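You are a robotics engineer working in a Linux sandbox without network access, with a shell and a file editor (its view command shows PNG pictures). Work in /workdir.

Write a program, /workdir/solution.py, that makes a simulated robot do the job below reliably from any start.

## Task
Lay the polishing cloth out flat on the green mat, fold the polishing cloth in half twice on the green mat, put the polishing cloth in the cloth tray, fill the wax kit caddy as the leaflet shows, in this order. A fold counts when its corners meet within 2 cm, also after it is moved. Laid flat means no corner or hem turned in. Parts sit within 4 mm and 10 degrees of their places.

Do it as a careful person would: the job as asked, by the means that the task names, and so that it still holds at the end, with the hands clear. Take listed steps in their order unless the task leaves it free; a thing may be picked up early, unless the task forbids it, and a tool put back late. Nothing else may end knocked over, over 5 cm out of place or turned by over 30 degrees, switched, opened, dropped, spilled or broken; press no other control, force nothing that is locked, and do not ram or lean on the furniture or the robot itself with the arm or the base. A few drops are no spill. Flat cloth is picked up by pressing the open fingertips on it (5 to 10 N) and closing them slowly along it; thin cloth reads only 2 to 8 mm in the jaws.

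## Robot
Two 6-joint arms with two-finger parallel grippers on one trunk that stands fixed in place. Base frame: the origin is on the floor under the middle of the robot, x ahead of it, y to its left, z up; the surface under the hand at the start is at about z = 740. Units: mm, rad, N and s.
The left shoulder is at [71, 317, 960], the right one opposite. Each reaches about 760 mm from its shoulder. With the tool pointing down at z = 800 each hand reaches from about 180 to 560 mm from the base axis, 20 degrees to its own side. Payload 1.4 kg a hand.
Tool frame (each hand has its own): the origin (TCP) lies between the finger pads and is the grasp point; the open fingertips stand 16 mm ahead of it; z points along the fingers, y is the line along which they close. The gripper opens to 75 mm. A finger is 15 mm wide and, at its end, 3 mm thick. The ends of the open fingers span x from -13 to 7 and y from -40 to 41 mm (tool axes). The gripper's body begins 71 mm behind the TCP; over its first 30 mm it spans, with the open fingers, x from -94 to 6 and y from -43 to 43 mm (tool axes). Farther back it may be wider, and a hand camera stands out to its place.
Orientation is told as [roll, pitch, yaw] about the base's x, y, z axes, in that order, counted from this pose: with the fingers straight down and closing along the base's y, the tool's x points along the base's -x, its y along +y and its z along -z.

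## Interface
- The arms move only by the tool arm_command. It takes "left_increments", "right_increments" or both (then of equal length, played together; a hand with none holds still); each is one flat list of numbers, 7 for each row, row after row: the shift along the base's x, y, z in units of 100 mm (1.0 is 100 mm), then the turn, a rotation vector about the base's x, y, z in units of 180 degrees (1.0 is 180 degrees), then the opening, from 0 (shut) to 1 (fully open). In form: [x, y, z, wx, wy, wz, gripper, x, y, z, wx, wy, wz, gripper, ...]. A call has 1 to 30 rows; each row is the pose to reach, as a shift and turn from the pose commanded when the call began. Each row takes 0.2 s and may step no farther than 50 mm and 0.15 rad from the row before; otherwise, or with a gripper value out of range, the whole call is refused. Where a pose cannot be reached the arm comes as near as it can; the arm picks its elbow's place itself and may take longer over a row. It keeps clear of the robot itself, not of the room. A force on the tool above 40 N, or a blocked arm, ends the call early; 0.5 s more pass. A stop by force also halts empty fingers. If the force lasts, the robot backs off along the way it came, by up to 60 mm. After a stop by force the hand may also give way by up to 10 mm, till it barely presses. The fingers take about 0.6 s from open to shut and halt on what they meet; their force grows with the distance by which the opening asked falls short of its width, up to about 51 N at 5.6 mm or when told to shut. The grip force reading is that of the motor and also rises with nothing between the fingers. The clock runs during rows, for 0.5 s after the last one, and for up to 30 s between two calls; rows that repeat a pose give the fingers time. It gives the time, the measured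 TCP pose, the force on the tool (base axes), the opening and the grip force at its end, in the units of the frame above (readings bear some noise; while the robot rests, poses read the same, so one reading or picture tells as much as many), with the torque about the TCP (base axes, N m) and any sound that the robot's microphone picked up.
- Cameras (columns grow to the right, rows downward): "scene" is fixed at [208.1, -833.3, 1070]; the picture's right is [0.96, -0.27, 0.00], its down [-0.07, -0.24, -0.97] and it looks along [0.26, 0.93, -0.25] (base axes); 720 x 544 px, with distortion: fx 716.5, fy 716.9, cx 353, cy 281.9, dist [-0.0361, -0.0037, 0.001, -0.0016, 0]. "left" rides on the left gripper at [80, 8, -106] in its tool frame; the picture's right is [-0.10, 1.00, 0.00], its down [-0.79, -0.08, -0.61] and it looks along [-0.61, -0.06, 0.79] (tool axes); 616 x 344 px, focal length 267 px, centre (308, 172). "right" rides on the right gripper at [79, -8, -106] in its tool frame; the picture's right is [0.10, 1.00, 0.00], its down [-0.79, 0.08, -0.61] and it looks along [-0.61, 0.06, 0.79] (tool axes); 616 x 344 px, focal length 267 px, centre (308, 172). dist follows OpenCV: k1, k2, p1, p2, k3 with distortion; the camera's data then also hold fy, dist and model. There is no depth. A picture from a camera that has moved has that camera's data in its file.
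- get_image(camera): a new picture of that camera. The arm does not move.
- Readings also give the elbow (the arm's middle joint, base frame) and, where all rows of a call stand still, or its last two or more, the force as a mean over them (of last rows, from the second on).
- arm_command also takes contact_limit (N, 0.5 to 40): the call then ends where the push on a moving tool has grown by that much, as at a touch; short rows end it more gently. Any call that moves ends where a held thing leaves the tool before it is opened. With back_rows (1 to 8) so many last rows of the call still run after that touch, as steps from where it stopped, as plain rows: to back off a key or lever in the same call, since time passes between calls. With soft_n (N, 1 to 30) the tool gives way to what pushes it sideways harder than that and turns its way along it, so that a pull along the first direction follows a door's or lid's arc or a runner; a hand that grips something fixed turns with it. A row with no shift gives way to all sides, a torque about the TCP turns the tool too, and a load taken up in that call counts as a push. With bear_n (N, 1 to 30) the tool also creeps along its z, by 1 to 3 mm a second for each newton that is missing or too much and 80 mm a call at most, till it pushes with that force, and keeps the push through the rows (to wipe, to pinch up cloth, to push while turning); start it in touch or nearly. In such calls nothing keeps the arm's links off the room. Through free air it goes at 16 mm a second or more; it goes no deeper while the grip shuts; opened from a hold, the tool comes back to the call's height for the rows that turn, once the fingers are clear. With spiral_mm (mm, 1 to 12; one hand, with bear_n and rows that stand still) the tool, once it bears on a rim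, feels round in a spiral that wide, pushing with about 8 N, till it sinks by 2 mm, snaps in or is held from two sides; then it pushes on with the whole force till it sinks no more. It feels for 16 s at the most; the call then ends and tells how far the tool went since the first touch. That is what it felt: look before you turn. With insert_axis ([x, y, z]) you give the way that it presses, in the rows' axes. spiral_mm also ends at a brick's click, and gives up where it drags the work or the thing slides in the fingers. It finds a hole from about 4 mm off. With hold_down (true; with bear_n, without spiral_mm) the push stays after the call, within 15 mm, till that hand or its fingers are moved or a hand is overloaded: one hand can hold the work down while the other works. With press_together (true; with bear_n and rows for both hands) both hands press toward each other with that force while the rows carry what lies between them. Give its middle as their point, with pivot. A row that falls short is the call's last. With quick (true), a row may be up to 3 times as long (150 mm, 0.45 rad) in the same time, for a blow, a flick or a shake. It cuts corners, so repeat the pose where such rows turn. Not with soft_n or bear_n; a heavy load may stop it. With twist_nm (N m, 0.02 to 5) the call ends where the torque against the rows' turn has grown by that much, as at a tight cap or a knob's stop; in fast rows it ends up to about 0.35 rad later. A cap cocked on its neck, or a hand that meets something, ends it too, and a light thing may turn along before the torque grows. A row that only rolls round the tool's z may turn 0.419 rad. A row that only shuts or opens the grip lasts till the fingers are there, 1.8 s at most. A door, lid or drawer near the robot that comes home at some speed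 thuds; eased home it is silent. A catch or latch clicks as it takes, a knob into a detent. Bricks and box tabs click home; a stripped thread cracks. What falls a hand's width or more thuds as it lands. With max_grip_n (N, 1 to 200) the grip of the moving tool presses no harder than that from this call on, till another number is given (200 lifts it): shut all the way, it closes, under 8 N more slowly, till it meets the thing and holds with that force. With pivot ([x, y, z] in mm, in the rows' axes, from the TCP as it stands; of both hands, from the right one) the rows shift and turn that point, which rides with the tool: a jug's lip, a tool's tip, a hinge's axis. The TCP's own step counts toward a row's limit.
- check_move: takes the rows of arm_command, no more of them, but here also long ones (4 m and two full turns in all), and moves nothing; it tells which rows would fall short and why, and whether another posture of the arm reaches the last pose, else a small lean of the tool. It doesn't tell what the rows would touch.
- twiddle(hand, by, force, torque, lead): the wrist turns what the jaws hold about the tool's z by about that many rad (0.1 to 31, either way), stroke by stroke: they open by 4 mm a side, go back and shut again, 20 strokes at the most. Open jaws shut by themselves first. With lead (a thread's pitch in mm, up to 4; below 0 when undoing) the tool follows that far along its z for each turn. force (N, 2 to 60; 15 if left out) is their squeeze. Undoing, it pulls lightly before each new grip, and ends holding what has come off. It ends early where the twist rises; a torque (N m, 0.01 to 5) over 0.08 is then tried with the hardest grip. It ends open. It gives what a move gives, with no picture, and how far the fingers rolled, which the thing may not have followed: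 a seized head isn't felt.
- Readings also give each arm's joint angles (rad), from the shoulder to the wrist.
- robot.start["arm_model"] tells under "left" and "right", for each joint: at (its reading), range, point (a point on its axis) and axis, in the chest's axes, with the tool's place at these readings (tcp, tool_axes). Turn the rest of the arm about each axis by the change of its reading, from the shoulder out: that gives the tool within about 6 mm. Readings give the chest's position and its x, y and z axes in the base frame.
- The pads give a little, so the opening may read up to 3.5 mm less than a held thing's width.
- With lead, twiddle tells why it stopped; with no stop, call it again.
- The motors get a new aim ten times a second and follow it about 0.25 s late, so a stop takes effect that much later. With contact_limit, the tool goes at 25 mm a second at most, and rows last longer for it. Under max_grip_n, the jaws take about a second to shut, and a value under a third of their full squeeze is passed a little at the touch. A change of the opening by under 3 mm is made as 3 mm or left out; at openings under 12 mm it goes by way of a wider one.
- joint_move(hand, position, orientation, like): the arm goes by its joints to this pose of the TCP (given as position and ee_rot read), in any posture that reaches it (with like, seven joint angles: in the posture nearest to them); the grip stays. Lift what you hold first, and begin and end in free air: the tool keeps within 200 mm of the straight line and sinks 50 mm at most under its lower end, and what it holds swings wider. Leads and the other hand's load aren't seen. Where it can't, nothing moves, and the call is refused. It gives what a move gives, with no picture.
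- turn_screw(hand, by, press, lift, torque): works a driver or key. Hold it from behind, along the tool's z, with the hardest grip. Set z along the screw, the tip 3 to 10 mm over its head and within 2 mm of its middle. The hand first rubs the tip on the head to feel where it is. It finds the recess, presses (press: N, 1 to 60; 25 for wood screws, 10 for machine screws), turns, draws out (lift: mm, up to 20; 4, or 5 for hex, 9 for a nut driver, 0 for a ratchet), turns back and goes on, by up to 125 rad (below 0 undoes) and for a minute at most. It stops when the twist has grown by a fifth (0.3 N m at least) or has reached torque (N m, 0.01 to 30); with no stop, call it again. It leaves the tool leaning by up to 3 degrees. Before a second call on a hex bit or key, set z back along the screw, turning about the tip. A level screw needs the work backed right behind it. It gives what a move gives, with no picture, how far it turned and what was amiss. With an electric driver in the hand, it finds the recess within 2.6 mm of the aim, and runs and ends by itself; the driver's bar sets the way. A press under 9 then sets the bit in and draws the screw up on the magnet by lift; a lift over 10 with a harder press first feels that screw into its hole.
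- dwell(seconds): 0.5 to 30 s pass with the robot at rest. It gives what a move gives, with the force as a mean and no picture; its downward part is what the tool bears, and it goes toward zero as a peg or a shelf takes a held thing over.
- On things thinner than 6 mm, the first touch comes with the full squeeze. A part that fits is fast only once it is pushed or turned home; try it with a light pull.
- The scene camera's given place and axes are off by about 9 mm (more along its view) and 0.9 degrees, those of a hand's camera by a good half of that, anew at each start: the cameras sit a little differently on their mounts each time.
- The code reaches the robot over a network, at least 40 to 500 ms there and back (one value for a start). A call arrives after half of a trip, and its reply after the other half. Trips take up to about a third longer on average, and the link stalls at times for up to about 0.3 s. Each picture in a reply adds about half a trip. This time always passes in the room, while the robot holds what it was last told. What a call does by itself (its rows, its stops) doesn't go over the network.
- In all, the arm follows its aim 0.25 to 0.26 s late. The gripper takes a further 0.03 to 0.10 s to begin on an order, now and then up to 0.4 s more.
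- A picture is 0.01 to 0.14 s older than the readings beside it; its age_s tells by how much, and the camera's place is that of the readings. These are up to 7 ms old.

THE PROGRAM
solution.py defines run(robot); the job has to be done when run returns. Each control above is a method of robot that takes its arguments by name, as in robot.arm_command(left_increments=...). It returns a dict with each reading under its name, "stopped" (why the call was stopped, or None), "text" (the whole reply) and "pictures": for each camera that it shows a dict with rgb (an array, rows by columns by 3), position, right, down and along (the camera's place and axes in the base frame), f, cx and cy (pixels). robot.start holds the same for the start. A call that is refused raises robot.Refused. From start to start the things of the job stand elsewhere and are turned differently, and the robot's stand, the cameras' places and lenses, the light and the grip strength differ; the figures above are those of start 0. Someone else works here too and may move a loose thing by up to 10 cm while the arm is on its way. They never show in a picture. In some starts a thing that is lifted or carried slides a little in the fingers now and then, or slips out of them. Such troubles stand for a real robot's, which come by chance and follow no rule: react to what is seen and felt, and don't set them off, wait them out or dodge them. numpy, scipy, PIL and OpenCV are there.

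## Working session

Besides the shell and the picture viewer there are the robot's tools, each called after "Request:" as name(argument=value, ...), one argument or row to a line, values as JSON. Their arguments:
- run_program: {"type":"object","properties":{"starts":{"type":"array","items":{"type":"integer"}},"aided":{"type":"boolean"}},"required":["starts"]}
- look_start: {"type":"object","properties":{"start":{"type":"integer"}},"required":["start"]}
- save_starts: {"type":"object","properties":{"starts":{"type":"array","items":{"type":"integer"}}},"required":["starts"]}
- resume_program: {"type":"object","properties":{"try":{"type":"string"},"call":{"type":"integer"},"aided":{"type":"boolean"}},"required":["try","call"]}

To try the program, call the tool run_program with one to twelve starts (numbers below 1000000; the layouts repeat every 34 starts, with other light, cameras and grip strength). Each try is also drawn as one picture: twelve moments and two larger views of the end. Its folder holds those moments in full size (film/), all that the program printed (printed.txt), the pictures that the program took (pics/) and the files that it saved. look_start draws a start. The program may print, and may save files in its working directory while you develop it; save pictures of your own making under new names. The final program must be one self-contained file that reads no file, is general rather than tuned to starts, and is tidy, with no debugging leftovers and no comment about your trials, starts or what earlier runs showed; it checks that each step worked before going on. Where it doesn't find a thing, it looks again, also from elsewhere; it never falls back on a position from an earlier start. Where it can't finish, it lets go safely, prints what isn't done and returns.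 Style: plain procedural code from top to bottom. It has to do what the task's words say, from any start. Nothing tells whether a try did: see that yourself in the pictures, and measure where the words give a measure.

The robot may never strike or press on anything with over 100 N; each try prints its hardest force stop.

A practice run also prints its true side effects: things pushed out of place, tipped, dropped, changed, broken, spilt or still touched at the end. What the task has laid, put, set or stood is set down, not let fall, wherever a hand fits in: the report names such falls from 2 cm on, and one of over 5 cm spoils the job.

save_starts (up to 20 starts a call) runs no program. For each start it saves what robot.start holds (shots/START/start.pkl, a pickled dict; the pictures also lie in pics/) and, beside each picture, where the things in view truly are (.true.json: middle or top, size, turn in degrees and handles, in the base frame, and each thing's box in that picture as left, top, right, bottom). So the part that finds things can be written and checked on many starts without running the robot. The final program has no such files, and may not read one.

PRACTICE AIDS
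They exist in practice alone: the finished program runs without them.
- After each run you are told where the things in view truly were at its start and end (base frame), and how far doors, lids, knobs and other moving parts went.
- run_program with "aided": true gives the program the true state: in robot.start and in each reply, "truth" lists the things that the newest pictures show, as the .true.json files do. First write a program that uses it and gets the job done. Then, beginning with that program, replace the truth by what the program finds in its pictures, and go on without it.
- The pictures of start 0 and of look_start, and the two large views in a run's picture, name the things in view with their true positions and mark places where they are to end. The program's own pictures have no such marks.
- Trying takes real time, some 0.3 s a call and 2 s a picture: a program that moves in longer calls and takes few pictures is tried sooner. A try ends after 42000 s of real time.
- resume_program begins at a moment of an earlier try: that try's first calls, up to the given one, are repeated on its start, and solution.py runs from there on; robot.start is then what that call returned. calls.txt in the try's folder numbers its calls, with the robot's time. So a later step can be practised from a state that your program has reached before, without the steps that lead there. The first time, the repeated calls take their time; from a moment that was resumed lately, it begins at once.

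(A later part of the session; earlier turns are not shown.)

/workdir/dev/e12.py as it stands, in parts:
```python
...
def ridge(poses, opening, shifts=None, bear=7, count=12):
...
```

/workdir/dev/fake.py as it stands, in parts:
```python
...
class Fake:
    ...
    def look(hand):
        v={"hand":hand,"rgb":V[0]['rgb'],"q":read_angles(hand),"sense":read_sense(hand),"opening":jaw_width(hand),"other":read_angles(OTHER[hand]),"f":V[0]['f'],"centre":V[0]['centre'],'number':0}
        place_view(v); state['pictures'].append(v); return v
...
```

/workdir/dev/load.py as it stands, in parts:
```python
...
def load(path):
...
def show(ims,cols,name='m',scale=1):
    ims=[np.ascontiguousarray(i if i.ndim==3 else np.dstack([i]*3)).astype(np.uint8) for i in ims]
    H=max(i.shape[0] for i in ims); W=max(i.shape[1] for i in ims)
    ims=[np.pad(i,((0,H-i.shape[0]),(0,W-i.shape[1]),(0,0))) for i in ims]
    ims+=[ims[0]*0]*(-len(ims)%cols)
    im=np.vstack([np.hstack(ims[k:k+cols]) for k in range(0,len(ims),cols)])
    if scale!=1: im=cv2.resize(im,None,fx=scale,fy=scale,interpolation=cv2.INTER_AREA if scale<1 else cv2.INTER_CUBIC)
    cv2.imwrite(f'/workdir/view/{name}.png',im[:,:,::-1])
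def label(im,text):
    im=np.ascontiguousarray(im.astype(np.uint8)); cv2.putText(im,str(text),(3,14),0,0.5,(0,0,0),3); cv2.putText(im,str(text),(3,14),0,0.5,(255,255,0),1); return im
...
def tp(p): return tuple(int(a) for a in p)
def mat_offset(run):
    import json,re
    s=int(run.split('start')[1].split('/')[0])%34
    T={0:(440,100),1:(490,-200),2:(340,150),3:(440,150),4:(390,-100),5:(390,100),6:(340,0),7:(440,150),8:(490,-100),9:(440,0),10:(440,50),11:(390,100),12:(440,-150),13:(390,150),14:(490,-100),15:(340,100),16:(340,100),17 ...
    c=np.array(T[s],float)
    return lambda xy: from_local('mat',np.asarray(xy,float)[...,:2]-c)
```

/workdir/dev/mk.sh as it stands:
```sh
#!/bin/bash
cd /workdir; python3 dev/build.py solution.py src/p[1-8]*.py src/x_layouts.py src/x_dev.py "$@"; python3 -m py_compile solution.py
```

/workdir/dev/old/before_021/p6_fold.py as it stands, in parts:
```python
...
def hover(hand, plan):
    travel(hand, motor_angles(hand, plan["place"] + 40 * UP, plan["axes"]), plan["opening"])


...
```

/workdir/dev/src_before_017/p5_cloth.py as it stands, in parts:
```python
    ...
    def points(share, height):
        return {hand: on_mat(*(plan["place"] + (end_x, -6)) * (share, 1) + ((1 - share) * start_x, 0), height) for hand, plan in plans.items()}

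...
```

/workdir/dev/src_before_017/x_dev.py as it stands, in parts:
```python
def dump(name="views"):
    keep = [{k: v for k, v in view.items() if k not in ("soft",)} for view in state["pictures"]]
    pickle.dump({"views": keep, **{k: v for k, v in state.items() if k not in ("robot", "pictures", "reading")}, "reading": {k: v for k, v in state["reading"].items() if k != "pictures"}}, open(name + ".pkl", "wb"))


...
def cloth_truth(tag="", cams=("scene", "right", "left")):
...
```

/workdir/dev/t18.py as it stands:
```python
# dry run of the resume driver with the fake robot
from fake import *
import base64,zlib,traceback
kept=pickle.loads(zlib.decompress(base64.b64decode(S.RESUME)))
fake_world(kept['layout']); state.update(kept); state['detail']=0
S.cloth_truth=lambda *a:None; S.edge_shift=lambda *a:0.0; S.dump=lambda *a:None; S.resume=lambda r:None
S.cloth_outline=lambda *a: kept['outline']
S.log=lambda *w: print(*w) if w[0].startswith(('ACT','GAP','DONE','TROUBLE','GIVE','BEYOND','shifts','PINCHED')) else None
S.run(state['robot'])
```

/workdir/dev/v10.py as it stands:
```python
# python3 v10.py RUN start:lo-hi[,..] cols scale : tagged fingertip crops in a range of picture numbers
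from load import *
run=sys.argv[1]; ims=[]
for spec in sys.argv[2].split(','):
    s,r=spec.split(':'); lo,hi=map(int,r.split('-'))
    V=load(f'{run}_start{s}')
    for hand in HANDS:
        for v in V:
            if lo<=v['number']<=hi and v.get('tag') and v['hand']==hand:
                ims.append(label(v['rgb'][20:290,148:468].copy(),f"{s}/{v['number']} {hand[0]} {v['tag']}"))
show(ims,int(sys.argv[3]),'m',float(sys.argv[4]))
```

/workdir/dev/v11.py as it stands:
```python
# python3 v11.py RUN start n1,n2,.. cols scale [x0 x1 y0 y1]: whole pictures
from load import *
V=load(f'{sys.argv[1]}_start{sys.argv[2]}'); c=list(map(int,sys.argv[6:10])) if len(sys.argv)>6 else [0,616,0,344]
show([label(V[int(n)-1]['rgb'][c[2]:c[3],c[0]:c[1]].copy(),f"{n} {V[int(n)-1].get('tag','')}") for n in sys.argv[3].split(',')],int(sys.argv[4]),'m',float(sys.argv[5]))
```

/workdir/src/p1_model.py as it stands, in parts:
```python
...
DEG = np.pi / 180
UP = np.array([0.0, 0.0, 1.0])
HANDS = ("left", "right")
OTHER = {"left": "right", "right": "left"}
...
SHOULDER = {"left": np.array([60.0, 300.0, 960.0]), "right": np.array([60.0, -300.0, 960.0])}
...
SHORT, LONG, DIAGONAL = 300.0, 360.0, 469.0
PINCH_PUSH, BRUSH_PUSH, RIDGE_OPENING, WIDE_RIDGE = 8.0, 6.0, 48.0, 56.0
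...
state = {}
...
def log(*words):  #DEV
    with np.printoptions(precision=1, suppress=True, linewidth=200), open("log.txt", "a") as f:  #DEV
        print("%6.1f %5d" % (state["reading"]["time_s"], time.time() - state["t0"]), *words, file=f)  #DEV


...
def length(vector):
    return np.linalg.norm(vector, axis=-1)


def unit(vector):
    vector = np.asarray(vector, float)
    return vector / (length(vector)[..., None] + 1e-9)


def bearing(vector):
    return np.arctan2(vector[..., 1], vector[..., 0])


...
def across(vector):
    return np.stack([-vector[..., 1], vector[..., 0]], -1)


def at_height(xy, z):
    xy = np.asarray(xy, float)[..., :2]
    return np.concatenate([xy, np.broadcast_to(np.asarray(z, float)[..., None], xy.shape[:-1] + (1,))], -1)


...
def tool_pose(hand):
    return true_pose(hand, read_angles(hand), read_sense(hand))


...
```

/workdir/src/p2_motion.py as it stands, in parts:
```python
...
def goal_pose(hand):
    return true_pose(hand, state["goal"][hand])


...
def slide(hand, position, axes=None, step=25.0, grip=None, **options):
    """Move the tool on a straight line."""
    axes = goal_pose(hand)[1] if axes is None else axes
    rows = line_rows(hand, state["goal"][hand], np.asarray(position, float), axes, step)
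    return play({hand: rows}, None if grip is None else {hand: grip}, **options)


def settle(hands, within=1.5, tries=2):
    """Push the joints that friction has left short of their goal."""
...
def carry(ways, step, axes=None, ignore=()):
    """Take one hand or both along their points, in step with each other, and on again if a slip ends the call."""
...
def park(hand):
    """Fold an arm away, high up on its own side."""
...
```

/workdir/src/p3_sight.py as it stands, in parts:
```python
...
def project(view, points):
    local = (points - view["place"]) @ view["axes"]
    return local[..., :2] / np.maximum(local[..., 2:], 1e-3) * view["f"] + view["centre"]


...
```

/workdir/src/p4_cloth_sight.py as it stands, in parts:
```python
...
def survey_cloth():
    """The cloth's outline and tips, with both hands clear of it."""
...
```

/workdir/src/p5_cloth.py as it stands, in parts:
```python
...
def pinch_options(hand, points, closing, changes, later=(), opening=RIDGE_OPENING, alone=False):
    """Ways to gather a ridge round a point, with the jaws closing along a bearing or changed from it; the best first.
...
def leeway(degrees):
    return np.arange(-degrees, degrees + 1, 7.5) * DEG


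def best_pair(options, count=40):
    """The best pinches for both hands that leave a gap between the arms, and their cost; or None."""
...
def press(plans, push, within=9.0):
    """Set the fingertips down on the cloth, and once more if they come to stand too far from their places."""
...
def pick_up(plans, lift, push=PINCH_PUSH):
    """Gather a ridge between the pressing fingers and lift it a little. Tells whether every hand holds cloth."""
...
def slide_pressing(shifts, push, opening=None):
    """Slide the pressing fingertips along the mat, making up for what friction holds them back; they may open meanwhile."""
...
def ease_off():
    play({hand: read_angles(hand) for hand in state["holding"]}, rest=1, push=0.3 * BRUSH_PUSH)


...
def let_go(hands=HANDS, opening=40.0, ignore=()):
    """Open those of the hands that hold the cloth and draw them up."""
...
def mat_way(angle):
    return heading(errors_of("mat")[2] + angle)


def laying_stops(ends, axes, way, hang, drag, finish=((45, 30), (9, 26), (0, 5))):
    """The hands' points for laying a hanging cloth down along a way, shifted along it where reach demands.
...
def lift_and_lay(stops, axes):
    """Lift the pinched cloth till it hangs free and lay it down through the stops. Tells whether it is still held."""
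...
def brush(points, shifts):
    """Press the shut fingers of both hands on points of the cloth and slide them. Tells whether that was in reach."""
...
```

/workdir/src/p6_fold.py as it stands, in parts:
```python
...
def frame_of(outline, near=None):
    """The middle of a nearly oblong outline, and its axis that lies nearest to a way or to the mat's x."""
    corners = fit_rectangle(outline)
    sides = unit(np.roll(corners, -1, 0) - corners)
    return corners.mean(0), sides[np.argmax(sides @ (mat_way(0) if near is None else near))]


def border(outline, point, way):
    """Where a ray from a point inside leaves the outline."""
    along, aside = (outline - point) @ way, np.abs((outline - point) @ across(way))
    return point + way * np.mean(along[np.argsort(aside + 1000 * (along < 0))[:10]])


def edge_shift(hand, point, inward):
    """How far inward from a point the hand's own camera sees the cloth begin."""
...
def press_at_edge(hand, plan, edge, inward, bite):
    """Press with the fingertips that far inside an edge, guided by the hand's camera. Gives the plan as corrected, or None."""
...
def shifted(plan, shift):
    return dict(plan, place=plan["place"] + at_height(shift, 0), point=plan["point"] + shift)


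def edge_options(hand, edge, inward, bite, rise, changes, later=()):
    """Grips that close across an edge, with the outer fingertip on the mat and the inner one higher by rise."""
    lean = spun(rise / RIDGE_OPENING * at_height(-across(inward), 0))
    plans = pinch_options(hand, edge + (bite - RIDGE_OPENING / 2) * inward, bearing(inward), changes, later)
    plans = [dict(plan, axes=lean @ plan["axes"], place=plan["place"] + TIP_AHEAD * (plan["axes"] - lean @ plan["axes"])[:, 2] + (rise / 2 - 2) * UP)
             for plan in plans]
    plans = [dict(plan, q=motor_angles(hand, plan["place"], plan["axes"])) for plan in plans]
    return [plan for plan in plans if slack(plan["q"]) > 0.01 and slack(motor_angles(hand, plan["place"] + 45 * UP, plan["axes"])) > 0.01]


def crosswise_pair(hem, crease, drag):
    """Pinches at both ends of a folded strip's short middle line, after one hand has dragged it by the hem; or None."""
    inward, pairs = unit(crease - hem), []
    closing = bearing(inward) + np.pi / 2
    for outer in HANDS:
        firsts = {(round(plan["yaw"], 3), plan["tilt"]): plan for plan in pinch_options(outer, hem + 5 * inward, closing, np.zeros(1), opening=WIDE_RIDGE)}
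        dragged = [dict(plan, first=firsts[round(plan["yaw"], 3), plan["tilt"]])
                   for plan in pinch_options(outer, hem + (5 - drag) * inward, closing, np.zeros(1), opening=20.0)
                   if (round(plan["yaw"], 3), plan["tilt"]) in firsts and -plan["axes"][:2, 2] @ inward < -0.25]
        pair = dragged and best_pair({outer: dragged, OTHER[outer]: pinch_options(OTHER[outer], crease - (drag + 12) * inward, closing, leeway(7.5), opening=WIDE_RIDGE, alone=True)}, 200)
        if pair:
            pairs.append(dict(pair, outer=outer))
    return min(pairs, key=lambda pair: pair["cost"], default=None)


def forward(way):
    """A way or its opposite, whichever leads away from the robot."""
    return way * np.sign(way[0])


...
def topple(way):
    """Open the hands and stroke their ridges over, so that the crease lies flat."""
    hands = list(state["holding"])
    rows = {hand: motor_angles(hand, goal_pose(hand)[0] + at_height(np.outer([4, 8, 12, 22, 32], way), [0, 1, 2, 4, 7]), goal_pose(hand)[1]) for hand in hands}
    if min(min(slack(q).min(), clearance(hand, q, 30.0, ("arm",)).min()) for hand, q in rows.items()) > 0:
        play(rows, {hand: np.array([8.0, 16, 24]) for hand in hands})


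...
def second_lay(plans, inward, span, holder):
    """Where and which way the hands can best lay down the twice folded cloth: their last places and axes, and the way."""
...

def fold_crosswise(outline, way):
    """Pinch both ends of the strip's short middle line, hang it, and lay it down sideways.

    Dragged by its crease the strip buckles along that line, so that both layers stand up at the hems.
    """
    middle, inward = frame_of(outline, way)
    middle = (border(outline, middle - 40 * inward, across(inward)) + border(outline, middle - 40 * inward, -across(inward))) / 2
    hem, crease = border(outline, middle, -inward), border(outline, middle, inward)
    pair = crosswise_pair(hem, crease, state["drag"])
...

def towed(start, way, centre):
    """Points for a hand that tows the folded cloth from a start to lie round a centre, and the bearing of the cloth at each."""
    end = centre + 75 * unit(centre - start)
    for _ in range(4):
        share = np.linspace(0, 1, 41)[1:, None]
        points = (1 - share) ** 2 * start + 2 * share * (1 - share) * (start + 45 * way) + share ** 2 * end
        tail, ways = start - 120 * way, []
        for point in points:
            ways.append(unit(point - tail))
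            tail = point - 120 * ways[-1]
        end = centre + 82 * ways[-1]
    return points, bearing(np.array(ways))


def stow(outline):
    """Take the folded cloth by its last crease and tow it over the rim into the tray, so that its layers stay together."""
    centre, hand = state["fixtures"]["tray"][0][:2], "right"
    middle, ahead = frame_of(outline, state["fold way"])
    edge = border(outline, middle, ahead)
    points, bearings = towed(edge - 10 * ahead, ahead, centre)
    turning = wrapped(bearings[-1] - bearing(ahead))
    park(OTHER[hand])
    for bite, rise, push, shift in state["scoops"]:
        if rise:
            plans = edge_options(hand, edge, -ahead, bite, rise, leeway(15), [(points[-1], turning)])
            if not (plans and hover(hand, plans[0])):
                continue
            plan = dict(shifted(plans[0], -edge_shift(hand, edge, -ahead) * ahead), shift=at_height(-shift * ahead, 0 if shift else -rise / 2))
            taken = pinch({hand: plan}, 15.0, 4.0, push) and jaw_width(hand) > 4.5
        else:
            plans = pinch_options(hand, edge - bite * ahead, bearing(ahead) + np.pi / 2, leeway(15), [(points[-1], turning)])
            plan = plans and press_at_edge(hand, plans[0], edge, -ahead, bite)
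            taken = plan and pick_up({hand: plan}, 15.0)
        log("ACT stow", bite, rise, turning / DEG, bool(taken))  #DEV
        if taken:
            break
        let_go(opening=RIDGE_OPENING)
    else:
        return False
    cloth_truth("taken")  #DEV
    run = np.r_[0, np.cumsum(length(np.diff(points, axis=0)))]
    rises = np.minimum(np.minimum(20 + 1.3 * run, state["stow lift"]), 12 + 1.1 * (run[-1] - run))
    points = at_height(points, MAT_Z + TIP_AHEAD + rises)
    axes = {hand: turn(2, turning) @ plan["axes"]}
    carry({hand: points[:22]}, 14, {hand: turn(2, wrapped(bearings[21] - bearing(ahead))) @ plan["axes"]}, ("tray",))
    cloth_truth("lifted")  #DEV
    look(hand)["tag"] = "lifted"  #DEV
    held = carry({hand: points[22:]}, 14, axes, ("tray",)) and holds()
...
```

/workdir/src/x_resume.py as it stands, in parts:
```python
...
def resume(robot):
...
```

```bash
cd /workdir; python3 - <<'E'
import re
s=open('src/p6_fold.py').read()
a=s.index('def edge_options'); b=s.index('def forward')
s=s[:a]+'''def crosswise_pair(hem, crease, drag):
    """Pinches at both ends of a folded strip's short middle line, after one hand has dragged it by the hem; or None.

    That hand pinches as upright as it can, and then leans outward to make room for the other.
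    """
    inward, pairs = unit(crease - hem), []
    closing = bearing(inward) + np.pi / 2
    for outer in HANDS:
        firsts = sorted(pinch_options(outer, hem + 8 * inward, closing, np.zeros(1), opening=WIDE_RIDGE), key=lambda plan: -abs(plan["axes"][:2, 2] @ inward + 0.08))
        firsts = {round(plan["yaw"], 3): plan for plan in firsts}
        dragged = [dict(plan, first=firsts[round(plan["yaw"], 3)], cost=plan["cost"] + abs(firsts[round(plan["yaw"], 3)]["tilt"]))
                   for plan in pinch_options(outer, hem - drag * inward, closing, np.zeros(1), opening=20.0) if round(plan["yaw"], 3) in firsts]
        pair = dragged and best_pair({outer: dragged, OTHER[outer]: pinch_options(OTHER[outer], crease - (drag + 12) * inward, closing, leeway(7.5), opening=WIDE_RIDGE, alone=True)}, 200)
        if pair:
            pairs.append(dict(pair, outer=outer))
    return min(pairs, key=lambda pair: pair["cost"], default=None)


'''+s[b:]
a=s.index('def fold_crosswise'); b=s.index('def towed')
s=s[:a]+'''def strip_frame(outline, way):
    """The middles of a folded strip's hems and of its crease, and the way from those to this."""
    middle, inward = frame_of(outline, way)
    middle = (border(outline, middle - 40 * inward, across(inward)) + border(outline, middle - 40 * inward, -across(inward))) / 2
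    return border(outline, middle, -inward), border(outline, middle, inward), inward


def smooth_corners(outline, way):
    """Stroke outward over both ends of the strip's hems, which presses kinks out of the corners."""
    hem, _, inward = strip_frame(outline, way)
    outward = {hand: sign * across(forward(inward)) for hand, sign in zip(HANDS, (1, -1))}
    ends = {hand: border(outline, hem + 25 * inward, out) for hand, out in outward.items()}
    return brush({hand: border(outline, ends[hand] - 26 * out, -inward) + 8 * inward for hand, out in outward.items()}, {hand: 34 * out for hand, out in outward.items()})


def fold_crosswise(outline, way):
    """Pinch both ends of the strip's short middle line, hang it, and lay it down sideways.

    A pinch takes one layer only, so the upper hem is pushed back first; it then rides on the lower one's ridge.
    """
    hem, crease, inward = strip_frame(outline, way)
    pair = crosswise_pair(hem, crease, state["drag"])
    if pair is None:
        return False
    plans, outer, holder = pair["plans"], pair["outer"], OTHER[pair["outer"]]
    log("ACT fold2", outer, pair["cost"], [(hand[0], int(plan["change"] / DEG), int(plan["yaw"] / DEG), int(plan["tilt"] / DEG), "camera in %.1f lean in %.1f" % (plan["axes"][:2, 0] @ inward, -plan["axes"][:2, 2] @ inward)) for hand, plan in [*pair["plans"].items(), ("first", plans[outer]["first"])]])  #DEV
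    park(holder)
    plan = press_at_edge(outer, plans[outer]["first"], hem, inward, 15.0)
    if not plan:
        return False
    hem = plan["point"] - 15 * inward
    slide_pressing({outer: state["back"] * inward}, BRUSH_PUSH)
    ease_off()
    plan = press_at_edge(outer, plan, hem, inward, state["bite"])
    if not (plan and pick_up({outer: plan}, 4.0)):
        return False
    cloth_truth("hem")  #DEV
    place, axes = goal_pose(outer)
    lifted = place + 5 * (axes - plans[outer]["axes"])[:, 2] + at_height(-state["drag"] * inward, state["rise"])
    carry({outer: [lifted]}, 6, {outer: plans[outer]["axes"]})
    cloth_truth("dragged")  #DEV
    look(outer)["tag"] = "dragged"  #DEV
    edge = hem + (SHORT / 2 - state["drag"] - 4) * inward
    plan = shifted(plans[holder], edge - 12 * inward - plans[holder]["point"])
    if not hover(holder, plan):
        return False
    plan = shifted(plan, -edge_shift(holder, edge, -inward) * inward)
    state["holding"][holder] = plan
    slide(holder, plan["place"] + 5 * UP, step=12)
    settle([holder])
    look(holder)["tag"] = "around"  #DEV
    if not pick_up({holder: plan}, 4.0, 0.0):
        let_go([holder], WIDE_RIDGE)
        plan = press_at_edge(holder, plan, edge, -inward, 6.0)
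        if not (plan and pick_up({holder: plan}, 4.0)):
            return False
    cloth_truth("rim")  #DEV
    span = length((goal_pose("left")[0] - goal_pose("right")[0])[:2]) + state["stretch"]
    log("ACT span", span)  #DEV
    ends, axes, way = second_lay(plans, inward, span, holder)
    state["fold way"] = way
    held = lift_and_lay(laying_stops(ends, axes, way, LONG / 2 - 25, 90, ((55, 32), (9, 28), (0, 9))), axes)
    state["ridge"] = (tool_pose("left")[0] + tool_pose("right")[0])[:2] / 2
    if held and state["topple"]:
        topple(way)
    let_go(opening=state["release"])
    return held


'''+s[b:]
a=s.index('    for bite, rise, push, shift in state["scoops"]'); b=s.index('    cloth_truth("taken")')
s=s[:a]+'''    log("ACT ridge", (edge - state["ridge"]) @ ahead)  #DEV
    plans = pinch_options(hand, edge - 10 * ahead, bearing(ahead), leeway(7.5), [(points[-1], turning)], 44.0)
    if not (plans and hover(hand, plans[0])):
        return False
    plan = state["holding"][hand] = plans[0]
    slide(hand, plan["place"] + state["stow height"] * UP, step=12)
    settle([hand])
    look(hand)["tag"] = "around"  #DEV
    if not pick_up({hand: plan}, 10.0, 0.0):
        return False
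'''+s[b:]
open('src/p6_fold.py','w').write(s)
E
cat > dev/e20.py <<'E'
def attempt(name, step, *arguments):
    try:
        done = step(*arguments)
    except GiveUp as e:
        log("TROUBLE", e)
        done = False
    let_go()
    log("DONE", name, done)
    return done


def params(k):
    state.update({"topple": 0, "back": 15, "bite": 7.0, "drag": 20.0, "rise": 20.0, "stretch": 0.0, "release": 22.0, "stow height": 9.0, "stow lift": 80})


STARTS = []


def run(robot):
    resume(robot)
    try:
        params(0)
        way = mat_way(-140 * DEG)
        attempt("iron", smooth_corners, state["outline"], way)
        cloth_truth("ironed")
        outline, tips = survey_cloth()
        attempt("fold2", fold_crosswise, outline, way)
        outline, tips = survey_cloth()
        attempt("stow", stow, outline)
        look("right")["tag"] = "end"
        cloth_truth("end")
    except Exception as e:
        import traceback
        log("GIVEUP", traceback.format_exc())
    finally:
        dump()
E
cat src/p4_cloth_sight.py | sed -n '/^def survey(/,/^def hem_trace/p'; cd dev; ./mk.sh src/x_resume.py dev/e20.py; W=2 python3 t18.py
```

```text
def survey(hand, spot, radius, height):
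    """Look down on the mat round a spot, and again where the cloth's border was hidden.

    Gives the outline, those of its tips that lie there in clear view, and the pictures.
    """
    points = spot + table_grid((-240, -240), (241, 241), 30).reshape(-1, 2)
    points = points[(length(points - spot) < radius) & np.all(np.abs(to_local("mat", points)) < MAT_HALF + 35, 1)]
    views, wanted, hidden = [], points, np.zeros((0, 2))
    for _ in range(4):
        views.append(look_from(hand, at_height(wanted, MAT_Z), at_height(wanted.mean(0) - (30, 0), MAT_Z + height), FULL_OPENING))
        register_on_mat(views[-1])
        outline = cloth_outline(views, spot, radius)
        if outline is None:
            wanted = unseen_of(views, points)
        else:
            hidden = unseen_of(views, outline + 5 * outward_of(outline))
            wanted = hidden[length(hidden - spot) < radius][::4]
            wanted = (wanted[:, None] + [(0, 0), (35, 0), (-35, 0), (0, 35), (0, -35)]).reshape(-1, 2)
        if not len(wanted):
            break
    tips = [] if outline is None else [tip for tip in tips_of(outline)
                                       if length(tip["xy"] - spot) < radius and length(hidden - tip["xy"]).min(initial=99) > 25]
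    state.setdefault("surveys", []).append([view["number"] for view in views])  #DEV
    cloth_truth("survey", (hand, OTHER[hand], "scene"))  #DEV
    log("SURVEY", len(state["surveys"]) - 1, hand, len(views), to_local("mat", spot), [(*to_local("mat", tip["xy"]).round().astype(int).tolist(), int(tip["angle"] / DEG), round(float(tip["crooked"]), 1)) for tip in tips])  #DEV
    return outline, tips, views


def survey_cloth():
    """The cloth's outline and tips, with both hands clear of it."""
    park(OTHER[near_hand()])
    outline, tips, _ = survey(near_hand(), errors_of("mat")[:2], 400, 390)
    if outline is None:
        raise GiveUp("the cloth was not found")
    return outline, tips


def depths_in(outline, points):
    """How far inside the outline the points lie."""
    return np.array([cv2.pointPolygonTest(outline.astype(np.float32), tuple(point), True) for point in points])


def hem_trace(views, outline, tip, guide):
ACT brush [array([-45.4, 135.2]), array([ 152.6, -100.9])] {'left': array([-21.4,  26.4]), 'right': array([ 21.4, -26.4])} [(-14, 0), (30, 24)]
GAP 197
DONE iron True
ACT fold2 left 0.956148744491436 [('l', 0, 39, -24, 'camera in 0.9 lean in -0.4'), ('r', 0, 39, 32, 'camera in 0.8 lean in 0.5'), ('f', 0, 39, 4, 'camera in 1.0 lean in 0.1')]
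PINCHED [('left', 2.0, 0, 39, 4)]
PINCHED [('right', 2.0, 0, 39, 32)]
ACT span 137.55564773455177
ACT lay2 0.4990891621674207 [ 60.1 -60.1] -45.55833457768835
shifts [0.0, 0.0, 0.0, 0.0, 0.0, 0.0, 0.0]
GAP 17
GAP 17
GAP 26
DONE fold2 True
ACT ridge 115.75965405863104
PINCHED [('right', 2.0, 0, 39, 12)]
DONE stow True
```

Request:
resume_program(
  try="022_start5",
  call=249,
  aided=true,
)

```text
start 5: the program ran to its end; ended at 574 s after 97 calls; force stops 0; side effects: none; picture: runs/024_start5/film.png
truly, at the start (base frame, mm): polishing cloth middle [392.0, 108.0, 764.0], its own corners [[403.0, 176.0, 746.0], [485.0, 132.0, 750.0], [333.0, 54.0, 744.0], [378.0, 186.0, 746.0]], 26% lying open; green mat top [390.0, 100.0, 743.0], turned -90.0 degrees; tray top [390.0, -255.0, 744.0], turned -90.0 degrees; wax kit caddy middle [490.0, 491.0, 755.0], turned -90.0 degrees; polish bottle middle [371.0, 427.0, 797.0], turned -96.0 degrees; glass rinse bottle middle [369.0, 361.0, 795.0], turned 114.0 degrees; tire gel bottle middle [314.0, 484.0, 790.0], turned -84.0 degrees; detailing brush middle [652.0, 375.0, 806.0], turned -98.0 degrees; car wax tin middle [276.0, 388.0, 763.0], turned 148.0 degrees; buffing pad middle [371.0, 590.0, 767.0], turned 158.0 degrees; waxing pad middle [286.0, 560.0, 767.0], turned -135.0 degrees; cloth tray middle [390.0, -255.0, 754.0], turned -90.0 degrees
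truly, at the end (base frame, mm): polishing cloth middle [387.0, -261.0, 749.0], its own corners [[484.0, -213.0, 745.0], [441.0, -186.0, 748.0], [478.0, -191.0, 750.0], [477.0, -197.0, 748.0]], 27% lying open; green mat top [390.0, 100.0, 743.0], turned -90.0 degrees; tray top [390.0, -255.0, 744.0], turned -90.0 degrees; wax kit caddy middle [490.0, 491.0, 755.0], turned -90.0 degrees; polish bottle middle [371.0, 427.0, 797.0], turned -96.0 degrees; glass rinse bottle middle [369.0, 361.0, 795.0], turned 114.0 degrees; tire gel bottle middle [314.0, 484.0, 790.0], turned -84.0 degrees; detailing brush middle [652.0, 375.0, 806.0], turned -98.0 degrees; car wax tin middle [276.0, 388.0, 763.0], turned 148.0 degrees; buffing pad middle [371.0, 590.0, 767.0], turned 158.0 degrees; waxing pad middle [286.0, 560.0, 767.0], turned -135.0 degrees; cloth tray middle [390.0, -255.0, 754.0], turned -90.0 degrees
```

```bash
cd /workdir; grep -E "TRUTH|BITE|PINCHED|ACT|DONE|TROUBLE|GIVE" runs/024_start5/log.txt | cut -c1-200; cd dev; python3 v10.py 024 5:1-50 5 0.8
```

```text
 425.4     6 ACT brush [array([-45.4, 135.2]), array([ 152.6, -100.9])] {'left': array([-21.4,  26.4]), 'right': array([ 21.4, -26.4])} [(-14, 0), (30, 24)]
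 444.8    80 DONE iron True
 444.8    82 TRUTH ironed [[171, -120, 5], [-49, 154, 2], [-57, 160, 1], [169, -111, 1]] open 0.52 top 8.0 sides [351.  10. 353.  10.] diag [361. 343.]
 455.5   107 TRUTH survey [[171, -120, 5], [-49, 154, 2], [-57, 160, 1], [169, -111, 1]] open 0.52 top 8.0 sides [351.  10. 353.  10.] diag [361. 343.]
 455.5   107 ACT fold2 left 0.9453078578810772 [('l', 0, 38, -24, 'camera in 0.9 lean in -0.4'), ('r', 0, 38, 32, 'camera in 0.8 lean in 0.5'), ('f', 0, 38, 4, 'camera in 1.0 lean in 0.1')]
 465.6   132 BITE left 13.69676596132343 aside -2.6085167598994876
 473.9   176 BITE left 6.120196039833727 aside -1.2855277555785036
 479.4   212 PINCHED [('left', 2.4, 0, 38, 4)]
 479.4   215 TRUTH hem [[171, -93, 6], [-38, 149, 3], [-40, 155, 1], [164, -83, 1]] open 0.49 top 27.0 sides [320.   7. 313.  13.] diag [326. 308.]
 481.4   227 TRUTH dragged [[172, -98, 6], [-23, 145, 3], [-26, 150, 1], [166, -84, 1]] open 0.45 top 61.0 sides [312.   6. 303.  16.] diag [317. 297.]
 497.0   330 PINCHED [('right', 3.9, 0, 38, 32)]
 497.0   333 TRUTH rim [[166, -99, 5], [-23, 142, 3], [-25, 147, 1], [163, -87, 1]] open 0.42 top 56.0 sides [306.   6. 300.  13.] diag [311. 295.]
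 497.0   333 ACT span 122.30350183348288
 497.0   339 ACT lay2 1.0634790364156217 [ 60.1 -60.1] -45.5665490171521
 509.4   462 TRUTH hanging [[-48, 125, 47], [-94, 134, 44], [-79, 155, 39], [-62, 139, 45]] open 0.09 top 223.0 sides [47. 26. 24. 20.] diag [44. 32.]
 520.0   562 TRUTH held [[36, 74, 1], [-22, 67, 4], [-1, 92, 1], [12, 79, 2]] open 0.24 top 59.0 sides [58. 33. 18. 25.] diag [41. 36.]
 533.8   661 DONE fold2 True
 541.6   685 TRUTH survey [[35, 75, 1], [-23, 67, 4], [-2, 92, 1], [12, 80, 2]] open 0.26 top 42.0 sides [59. 33. 18. 24.] diag [41. 37.]
 544.4   691 ACT ridge 36.65454773507336
 557.2   798 PINCHED [('right', 3.0, 0, 42, 12)]
 557.2   802 TRUTH taken [[35, 75, 1], [-17, 58, 4], [6, 85, 3], [13, 80, 3]] open 0.25 top 32.0 sides [55. 35.  9. 23.] diag [31. 37.]
 560.5   840 TRUTH lifted [[115, -75, 1], [63, -63, 4], [99, -54, 5], [100, -61, 3]] open 0.23 top 85.0 sides [53. 37.  7. 21.] diag [27. 37.]
 565.5   897 TRUTH held [[94, -313, 2], [51, -286, 5], [88, -291, 7], [87, -298, 5]] open 0.26 top 29.0 sides [51. 37.  7. 17.] diag [23. 38.]
 573.9   980 DONE stow True
 573.9   985 TRUTH end [[94, -313, 2], [51, -286, 5], [88, -291, 7], [87, -297, 5]] open 0.27 top 27.0 sides [51. 37.  6. 18.] diag [23. 38.]
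```

View /workdir/view/m.png

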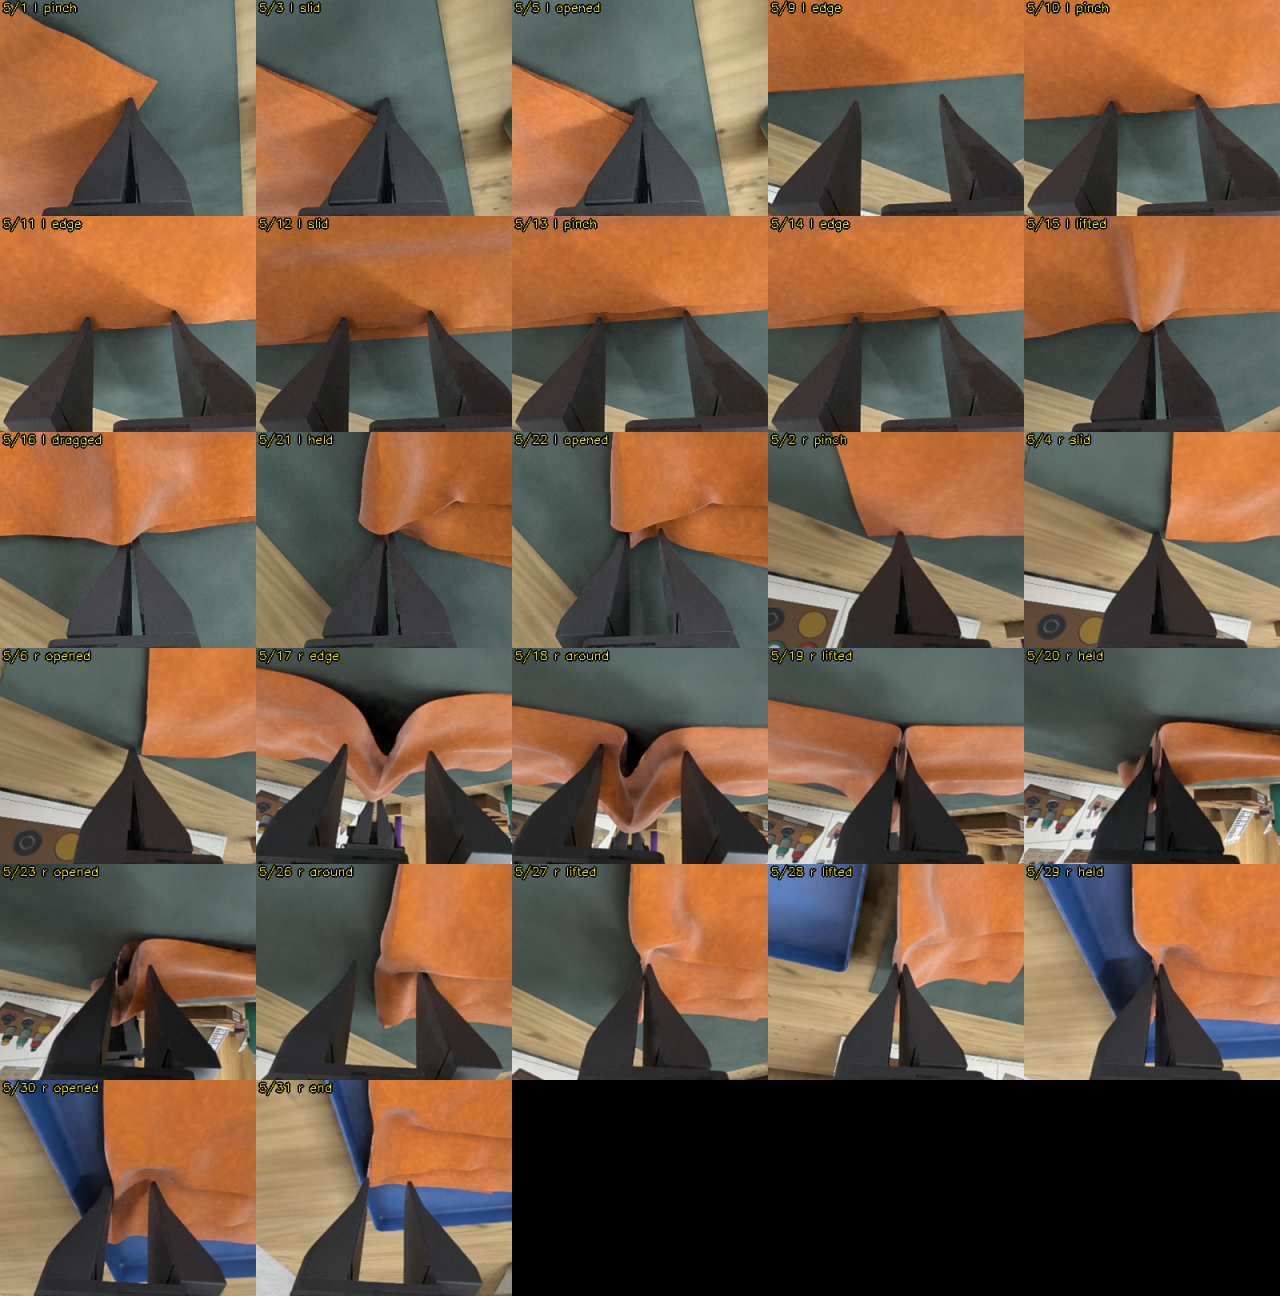

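```bash
cd /workdir/dev; cat > v13.py <<'E'
# python3 v13.py RUN_startN n1,n2,.. cols : zoom on the packet with true corners
from load import *
p=sys.argv[1]; V=load(p); conv=mat_offset(p); ims=[]
for n in map(int,sys.argv[2].split(',')):
    v=V[n-1]; t=min(state['truths'],key=lambda t:abs(t[0]-n-0.4))[2]; c=np.array(t['own_corners']); P=np.c_[conv(c),c[:,2]]
    px=project(v,P); m=project(v,np.r_[conv(np.array(t['centre'])),750]).astype(int)
    x0,y0=np.clip(m[0]-130,0,356),np.clip(m[1]-110,0,124)
    im=cv2.resize(v['rgb'][y0:y0+220,x0:x0+260],None,fx=2.3,fy=2.3,interpolation=cv2.INTER_CUBIC)
    for j,q in enumerate(px): cv2.circle(im,tp((q-(x0,y0))*2.3),3,[(255,0,255),(0,255,255),(255,255,255),(0,0,255)][j],-1)
    ims.append(label(im,n))
show(ims,int(sys.argv[3]))
E
python3 v13.py 024_start5 24,25 2; cp ../view/m.png ../view/a.png;  python3 v11.py 024 5 21,20,17,18 2 1
```

```text
(no output)
```

View /workdir/view/a.png

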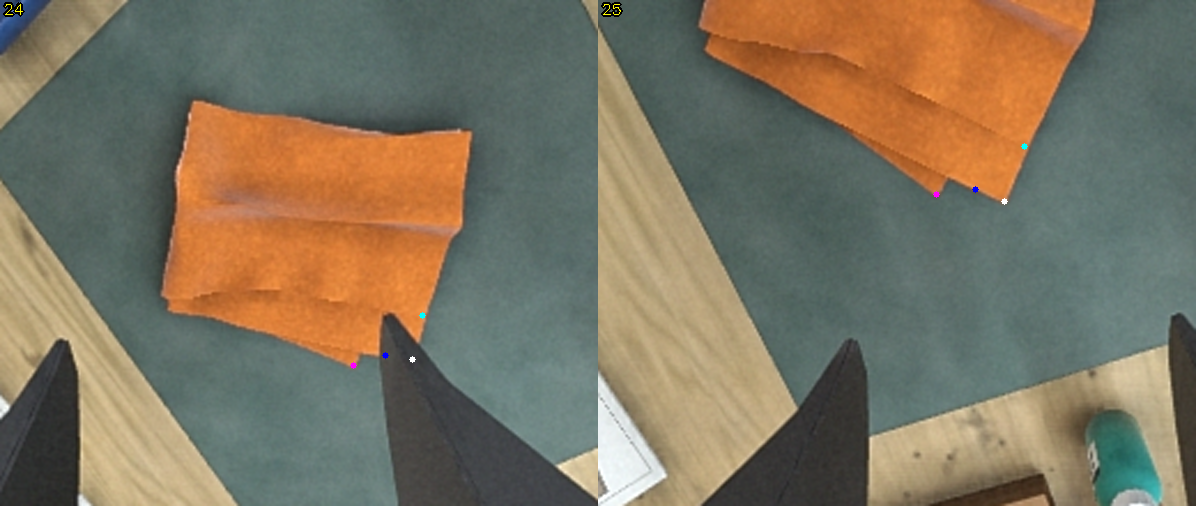

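View /workdir/view/m.png

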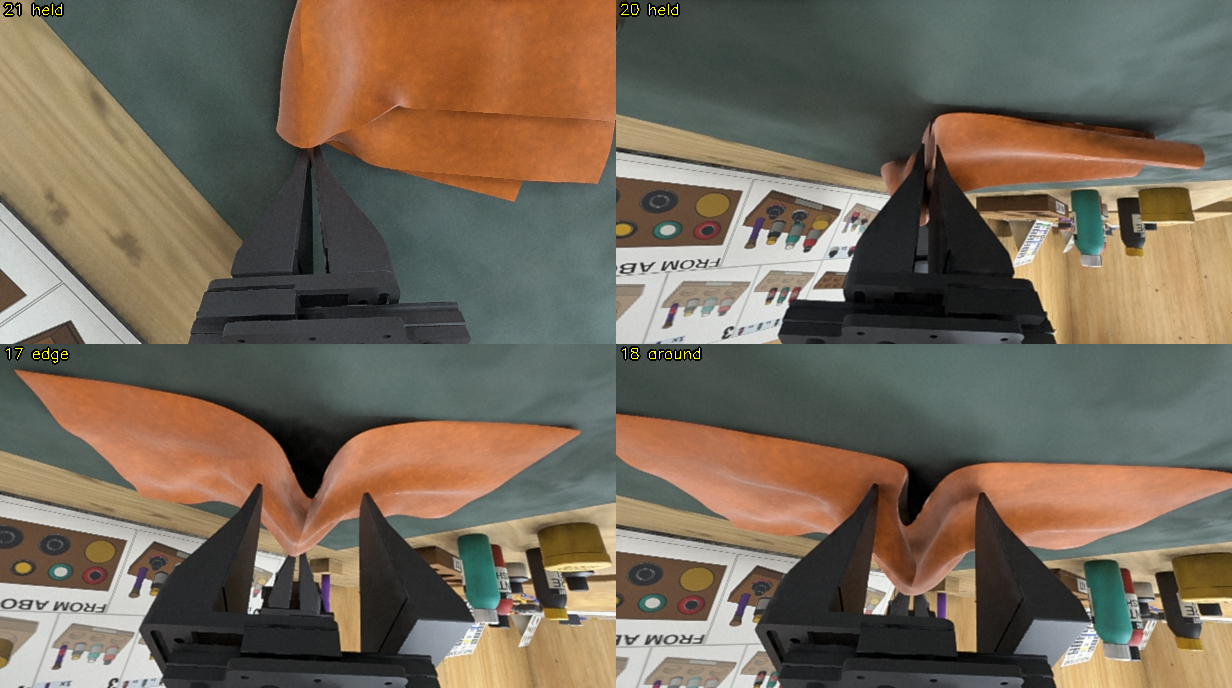

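```bash
cd /workdir
python3 - <<'E'
s=open('src/p6_fold.py').read()
s=s.replace('''key=lambda plan: -abs(plan["axes"][:2, 2] @ inward + 0.08))''','''key=lambda plan: -abs(plan["axes"][:2, 2] @ inward - state["lean"]))''')
s=s.replace('''pinch_options(outer, hem + 8 * inward, closing''','''pinch_options(outer, hem + 4 * inward, closing''')
s=s.replace('''pinch_options(outer, hem - drag * inward, closing''','''pinch_options(outer, hem + (4 - drag) * inward, closing''')
s=s.replace('''crease - (drag + 12) * inward''','''crease - (drag + 7) * inward''')
a=s.index('''    place, axes = goal_pose(outer)
    lifted'''); b=s.index('''    cloth_truth("rim")''')
s=s[:a]+'''    place, axes = goal_pose(outer)
    slide(outer, place + 5 * (axes - plans[outer]["axes"])[:, 2], plans[outer]["axes"])
    look(outer)["tag"] = "leant"  #DEV
    plan = press_at_edge(holder, plans[holder], crease, -inward, 7.0)
    if not (plan and pick_up({holder: plan}, 4.0)):
        return False
'''+s[b:]
s=s.replace('''    cloth_truth("taken")  #DEV''','''    cloth_truth("taken")  #DEV''')
a=s.index('def towed')
s=s[:a]+'''def smooth_top(outline, way, toward):
    """Stroke the packet's top layer toward its free corner."""
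    middle, ahead = frame_of(outline, way)
    out = unit(-ahead + across(ahead) * np.sign(across(ahead) @ toward))
    corner = outline[np.argmax(outline @ out)]
    for hand in sorted(HANDS, key=lambda hand: length(corner - SHOULDER[hand][:2])):
        plans = pinch_options(hand, corner - 50 * out, 0.0, leeway(90)[::2], opening=0.0)
        if plans and press({hand: plans[0]}, 4.0):
            slide_pressing({hand: state["smooth"] * out}, 4.0)
            ease_off()
            return True
    return False


'''+s[a:]
s=s.replace('''    state["fold way"] = way
''','''    state["fold way"], state["hem side"] = way, ends[outer] - ends[holder]
''')
open('src/p6_fold.py','w').write(s)
s=open('dev/e20.py').read()
a=s.index('def params'); 
s=s[:a]+'''def params(k):
    state.update({"topple": 0, "back": 13, "bite": 3.0, "lean": 0.22, "drag": 0.0, "stretch": 2.0, "release": 22.0, "stow height": 9.0, "stow lift": 80, "smooth": 20.0})


STARTS = []


def run(robot):
    resume(robot)
    try:
        params(0)
        way = mat_way(-140 * DEG)
        attempt("fold2", fold_crosswise, state["outline"], way)
        outline, tips = survey_cloth()
        attempt("smooth", smooth_top, outline, state["fold way"], state["hem side"])
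        cloth_truth("end")
    except Exception as e:
        import traceback
        log("GIVEUP", traceback.format_exc())
    finally:
        dump()
'''
open('dev/e20.py','w').write(s)
E
cd dev; ./mk.sh src/x_resume.py dev/e20.py; W=2 python3 t18.py
```

```text
ACT fold2 left 1.0518513076219689 [('l', 0, 39, -28, 'camera in 0.9 lean in -0.5'), ('r', 0, 39, 28, 'camera in 0.9 lean in 0.5'), ('f', 0, 39, -12, 'camera in 1.0 lean in -0.2')]
PINCHED [('left', 2.0, 0, 39, -12)]
PINCHED [('right', 2.0, 0, 39, 28)]
ACT span 140.9744688473902
ACT lay2 0.484049306560943 [ 60.1 -60.1] -45.55833457768835
shifts [0.0, 0.0, 0.0, 0.0, 0.0, 0.0, 0.0]
GAP 17
GAP 12
GAP 16
DONE fold2 True
DONE smooth True
```

Request:
resume_program(
  try="022_start5",
  call=249,
  aided=true,
)

```text
start 5: the program ran to its end; ended at 515 s after 76 calls; force stops 0; side effects: none; picture: runs/025_start5/film.png
truly, at the start (base frame, mm): polishing cloth middle [392.0, 108.0, 764.0], its own corners [[403.0, 176.0, 746.0], [485.0, 132.0, 750.0], [333.0, 54.0, 744.0], [378.0, 186.0, 746.0]], 26% lying open; green mat top [390.0, 100.0, 743.0], turned -90.0 degrees; tray top [390.0, -255.0, 744.0], turned -90.0 degrees; wax kit caddy middle [490.0, 491.0, 755.0], turned -90.0 degrees; polish bottle middle [371.0, 427.0, 797.0], turned -96.0 degrees; glass rinse bottle middle [369.0, 361.0, 795.0], turned 114.0 degrees; tire gel bottle middle [314.0, 484.0, 790.0], turned -84.0 degrees; detailing brush middle [652.0, 375.0, 806.0], turned -98.0 degrees; car wax tin middle [276.0, 388.0, 763.0], turned 148.0 degrees; buffing pad middle [371.0, 590.0, 767.0], turned 158.0 degrees; waxing pad middle [286.0, 560.0, 767.0], turned -135.0 degrees; cloth tray middle [390.0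, -255.0, 754.0], turned -90.0 degrees
truly, at the end (base frame, mm): polishing cloth middle [372.0, 83.0, 753.0], its own corners [[407.0, 180.0, 744.0], [404.0, 215.0, 744.0], [283.0, 163.0, 744.0], [275.0, 71.0, 744.0]], 34% lying open; green mat top [390.0, 100.0, 743.0], turned -90.0 degrees; tray top [390.0, -255.0, 744.0], turned -90.0 degrees; wax kit caddy middle [490.0, 491.0, 755.0], turned -90.0 degrees; glass rinse bottle middle [369.0, 361.0, 795.0], turned 114.0 degrees; tire gel bottle middle [314.0, 484.0, 790.0], turned -84.0 degrees; detailing brush middle [652.0, 375.0, 806.0], turned -98.0 degrees; car wax tin middle [276.0, 388.0, 763.0], turned 148.0 degrees; waxing pad middle [286.0, 560.0, 767.0], turned -135.0 degrees; drying block middle [652.0, 375.0, 755.0], turned -98.0 degrees; leaflet middle [788.0, 84.0, 873.0], turned -88.0 degrees; cloth tray middle [390.0, -255.0, 754.0], turned -90.0 degrees
```

```bash
cd /workdir; grep -E "TRUTH|BITE|PINCHED|ACT|DONE|TROUBLE|GIVE|TEXT" runs/025_start5/log.txt | cut -c1-200; cd dev; python3 v10.py 025 5:1-50 5 0.8
```

```text
 425.4     4 ACT fold2 left 1.0518513076219689 [('l', 0, 39, -28, 'camera in 0.9 lean in -0.5'), ('r', 0, 39, 28, 'camera in 0.9 lean in 0.5'), ('f', 0, 39, -12, 'camera in 1.0 lean in -0.2')]
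 433.6    30 BITE left 15.126212258689682 aside -0.9409052270227442
 442.1    75 BITE left 0.9371159806203377 aside 0.6724267312619572
 446.8   104 BITE left 0.6293207312864673 aside 0.07043142270481696
 450.8   130 BITE left 3.9598873000840475 aside -0.7959115754445661
 456.3   194 PINCHED [('left', 2.4, 0, 39, -12)]
 456.3   199 TRUTH hem [[165, -90, 9], [-33, 145, 3], [-36, 154, 1], [168, -95, 1]] open 0.49 top 22.0 sides [307.  10. 322.  10.] diag [316. 313.]
 466.2   306 BITE right 5.017187681085751 aside 1.4104257468169097
 471.8   373 PINCHED [('right', 2.4, 0, 39, 28)]
 471.8   376 TRUTH rim [[141, -101, 14], [-36, 137, 3], [-40, 150, 1], [152, -111, 1]] open 0.45 top 35.0 sides [297.  14. 324.  20.] diag [310. 311.]
 471.8   376 ACT span 133.66516271583856
 471.8   380 ACT lay2 0.5901278478336244 [ 60.1 -60.1] -45.55833457768835
 478.9   471 TRUTH hanging [[-84, 139, 37], [-86, 173, 46], [-104, 97, 1], [-117, 19, 1]] open 0.13 top 210.0 sides [ 35.  90.  79. 130.] diag [ 59. 163.]
 487.5   569 TRUTH held [[17, 80, 1], [8, 94, 1], [-106, 59, 1], [-115, -29, 1]] open 0.29 top 37.0 sides [ 17. 119.  88. 171.] diag [125. 174.]
 492.1   620 DONE fold2 True
 499.8   645 TRUTH survey [[17, 80, 1], [8, 94, 1], [-106, 60, 1], [-115, -29, 1]] open 0.31 top 38.0 sides [ 17. 119.  89. 171.] diag [125. 174.]
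 514.8   760 DONE smooth True
 514.8   762 TRUTH end [[17, 80, 1], [14, 115, 1], [-107, 63, 1], [-115, -29, 1]] open 0.34 top 41.0 sides [ 35. 132.  92. 171.] diag [125. 193.]
```

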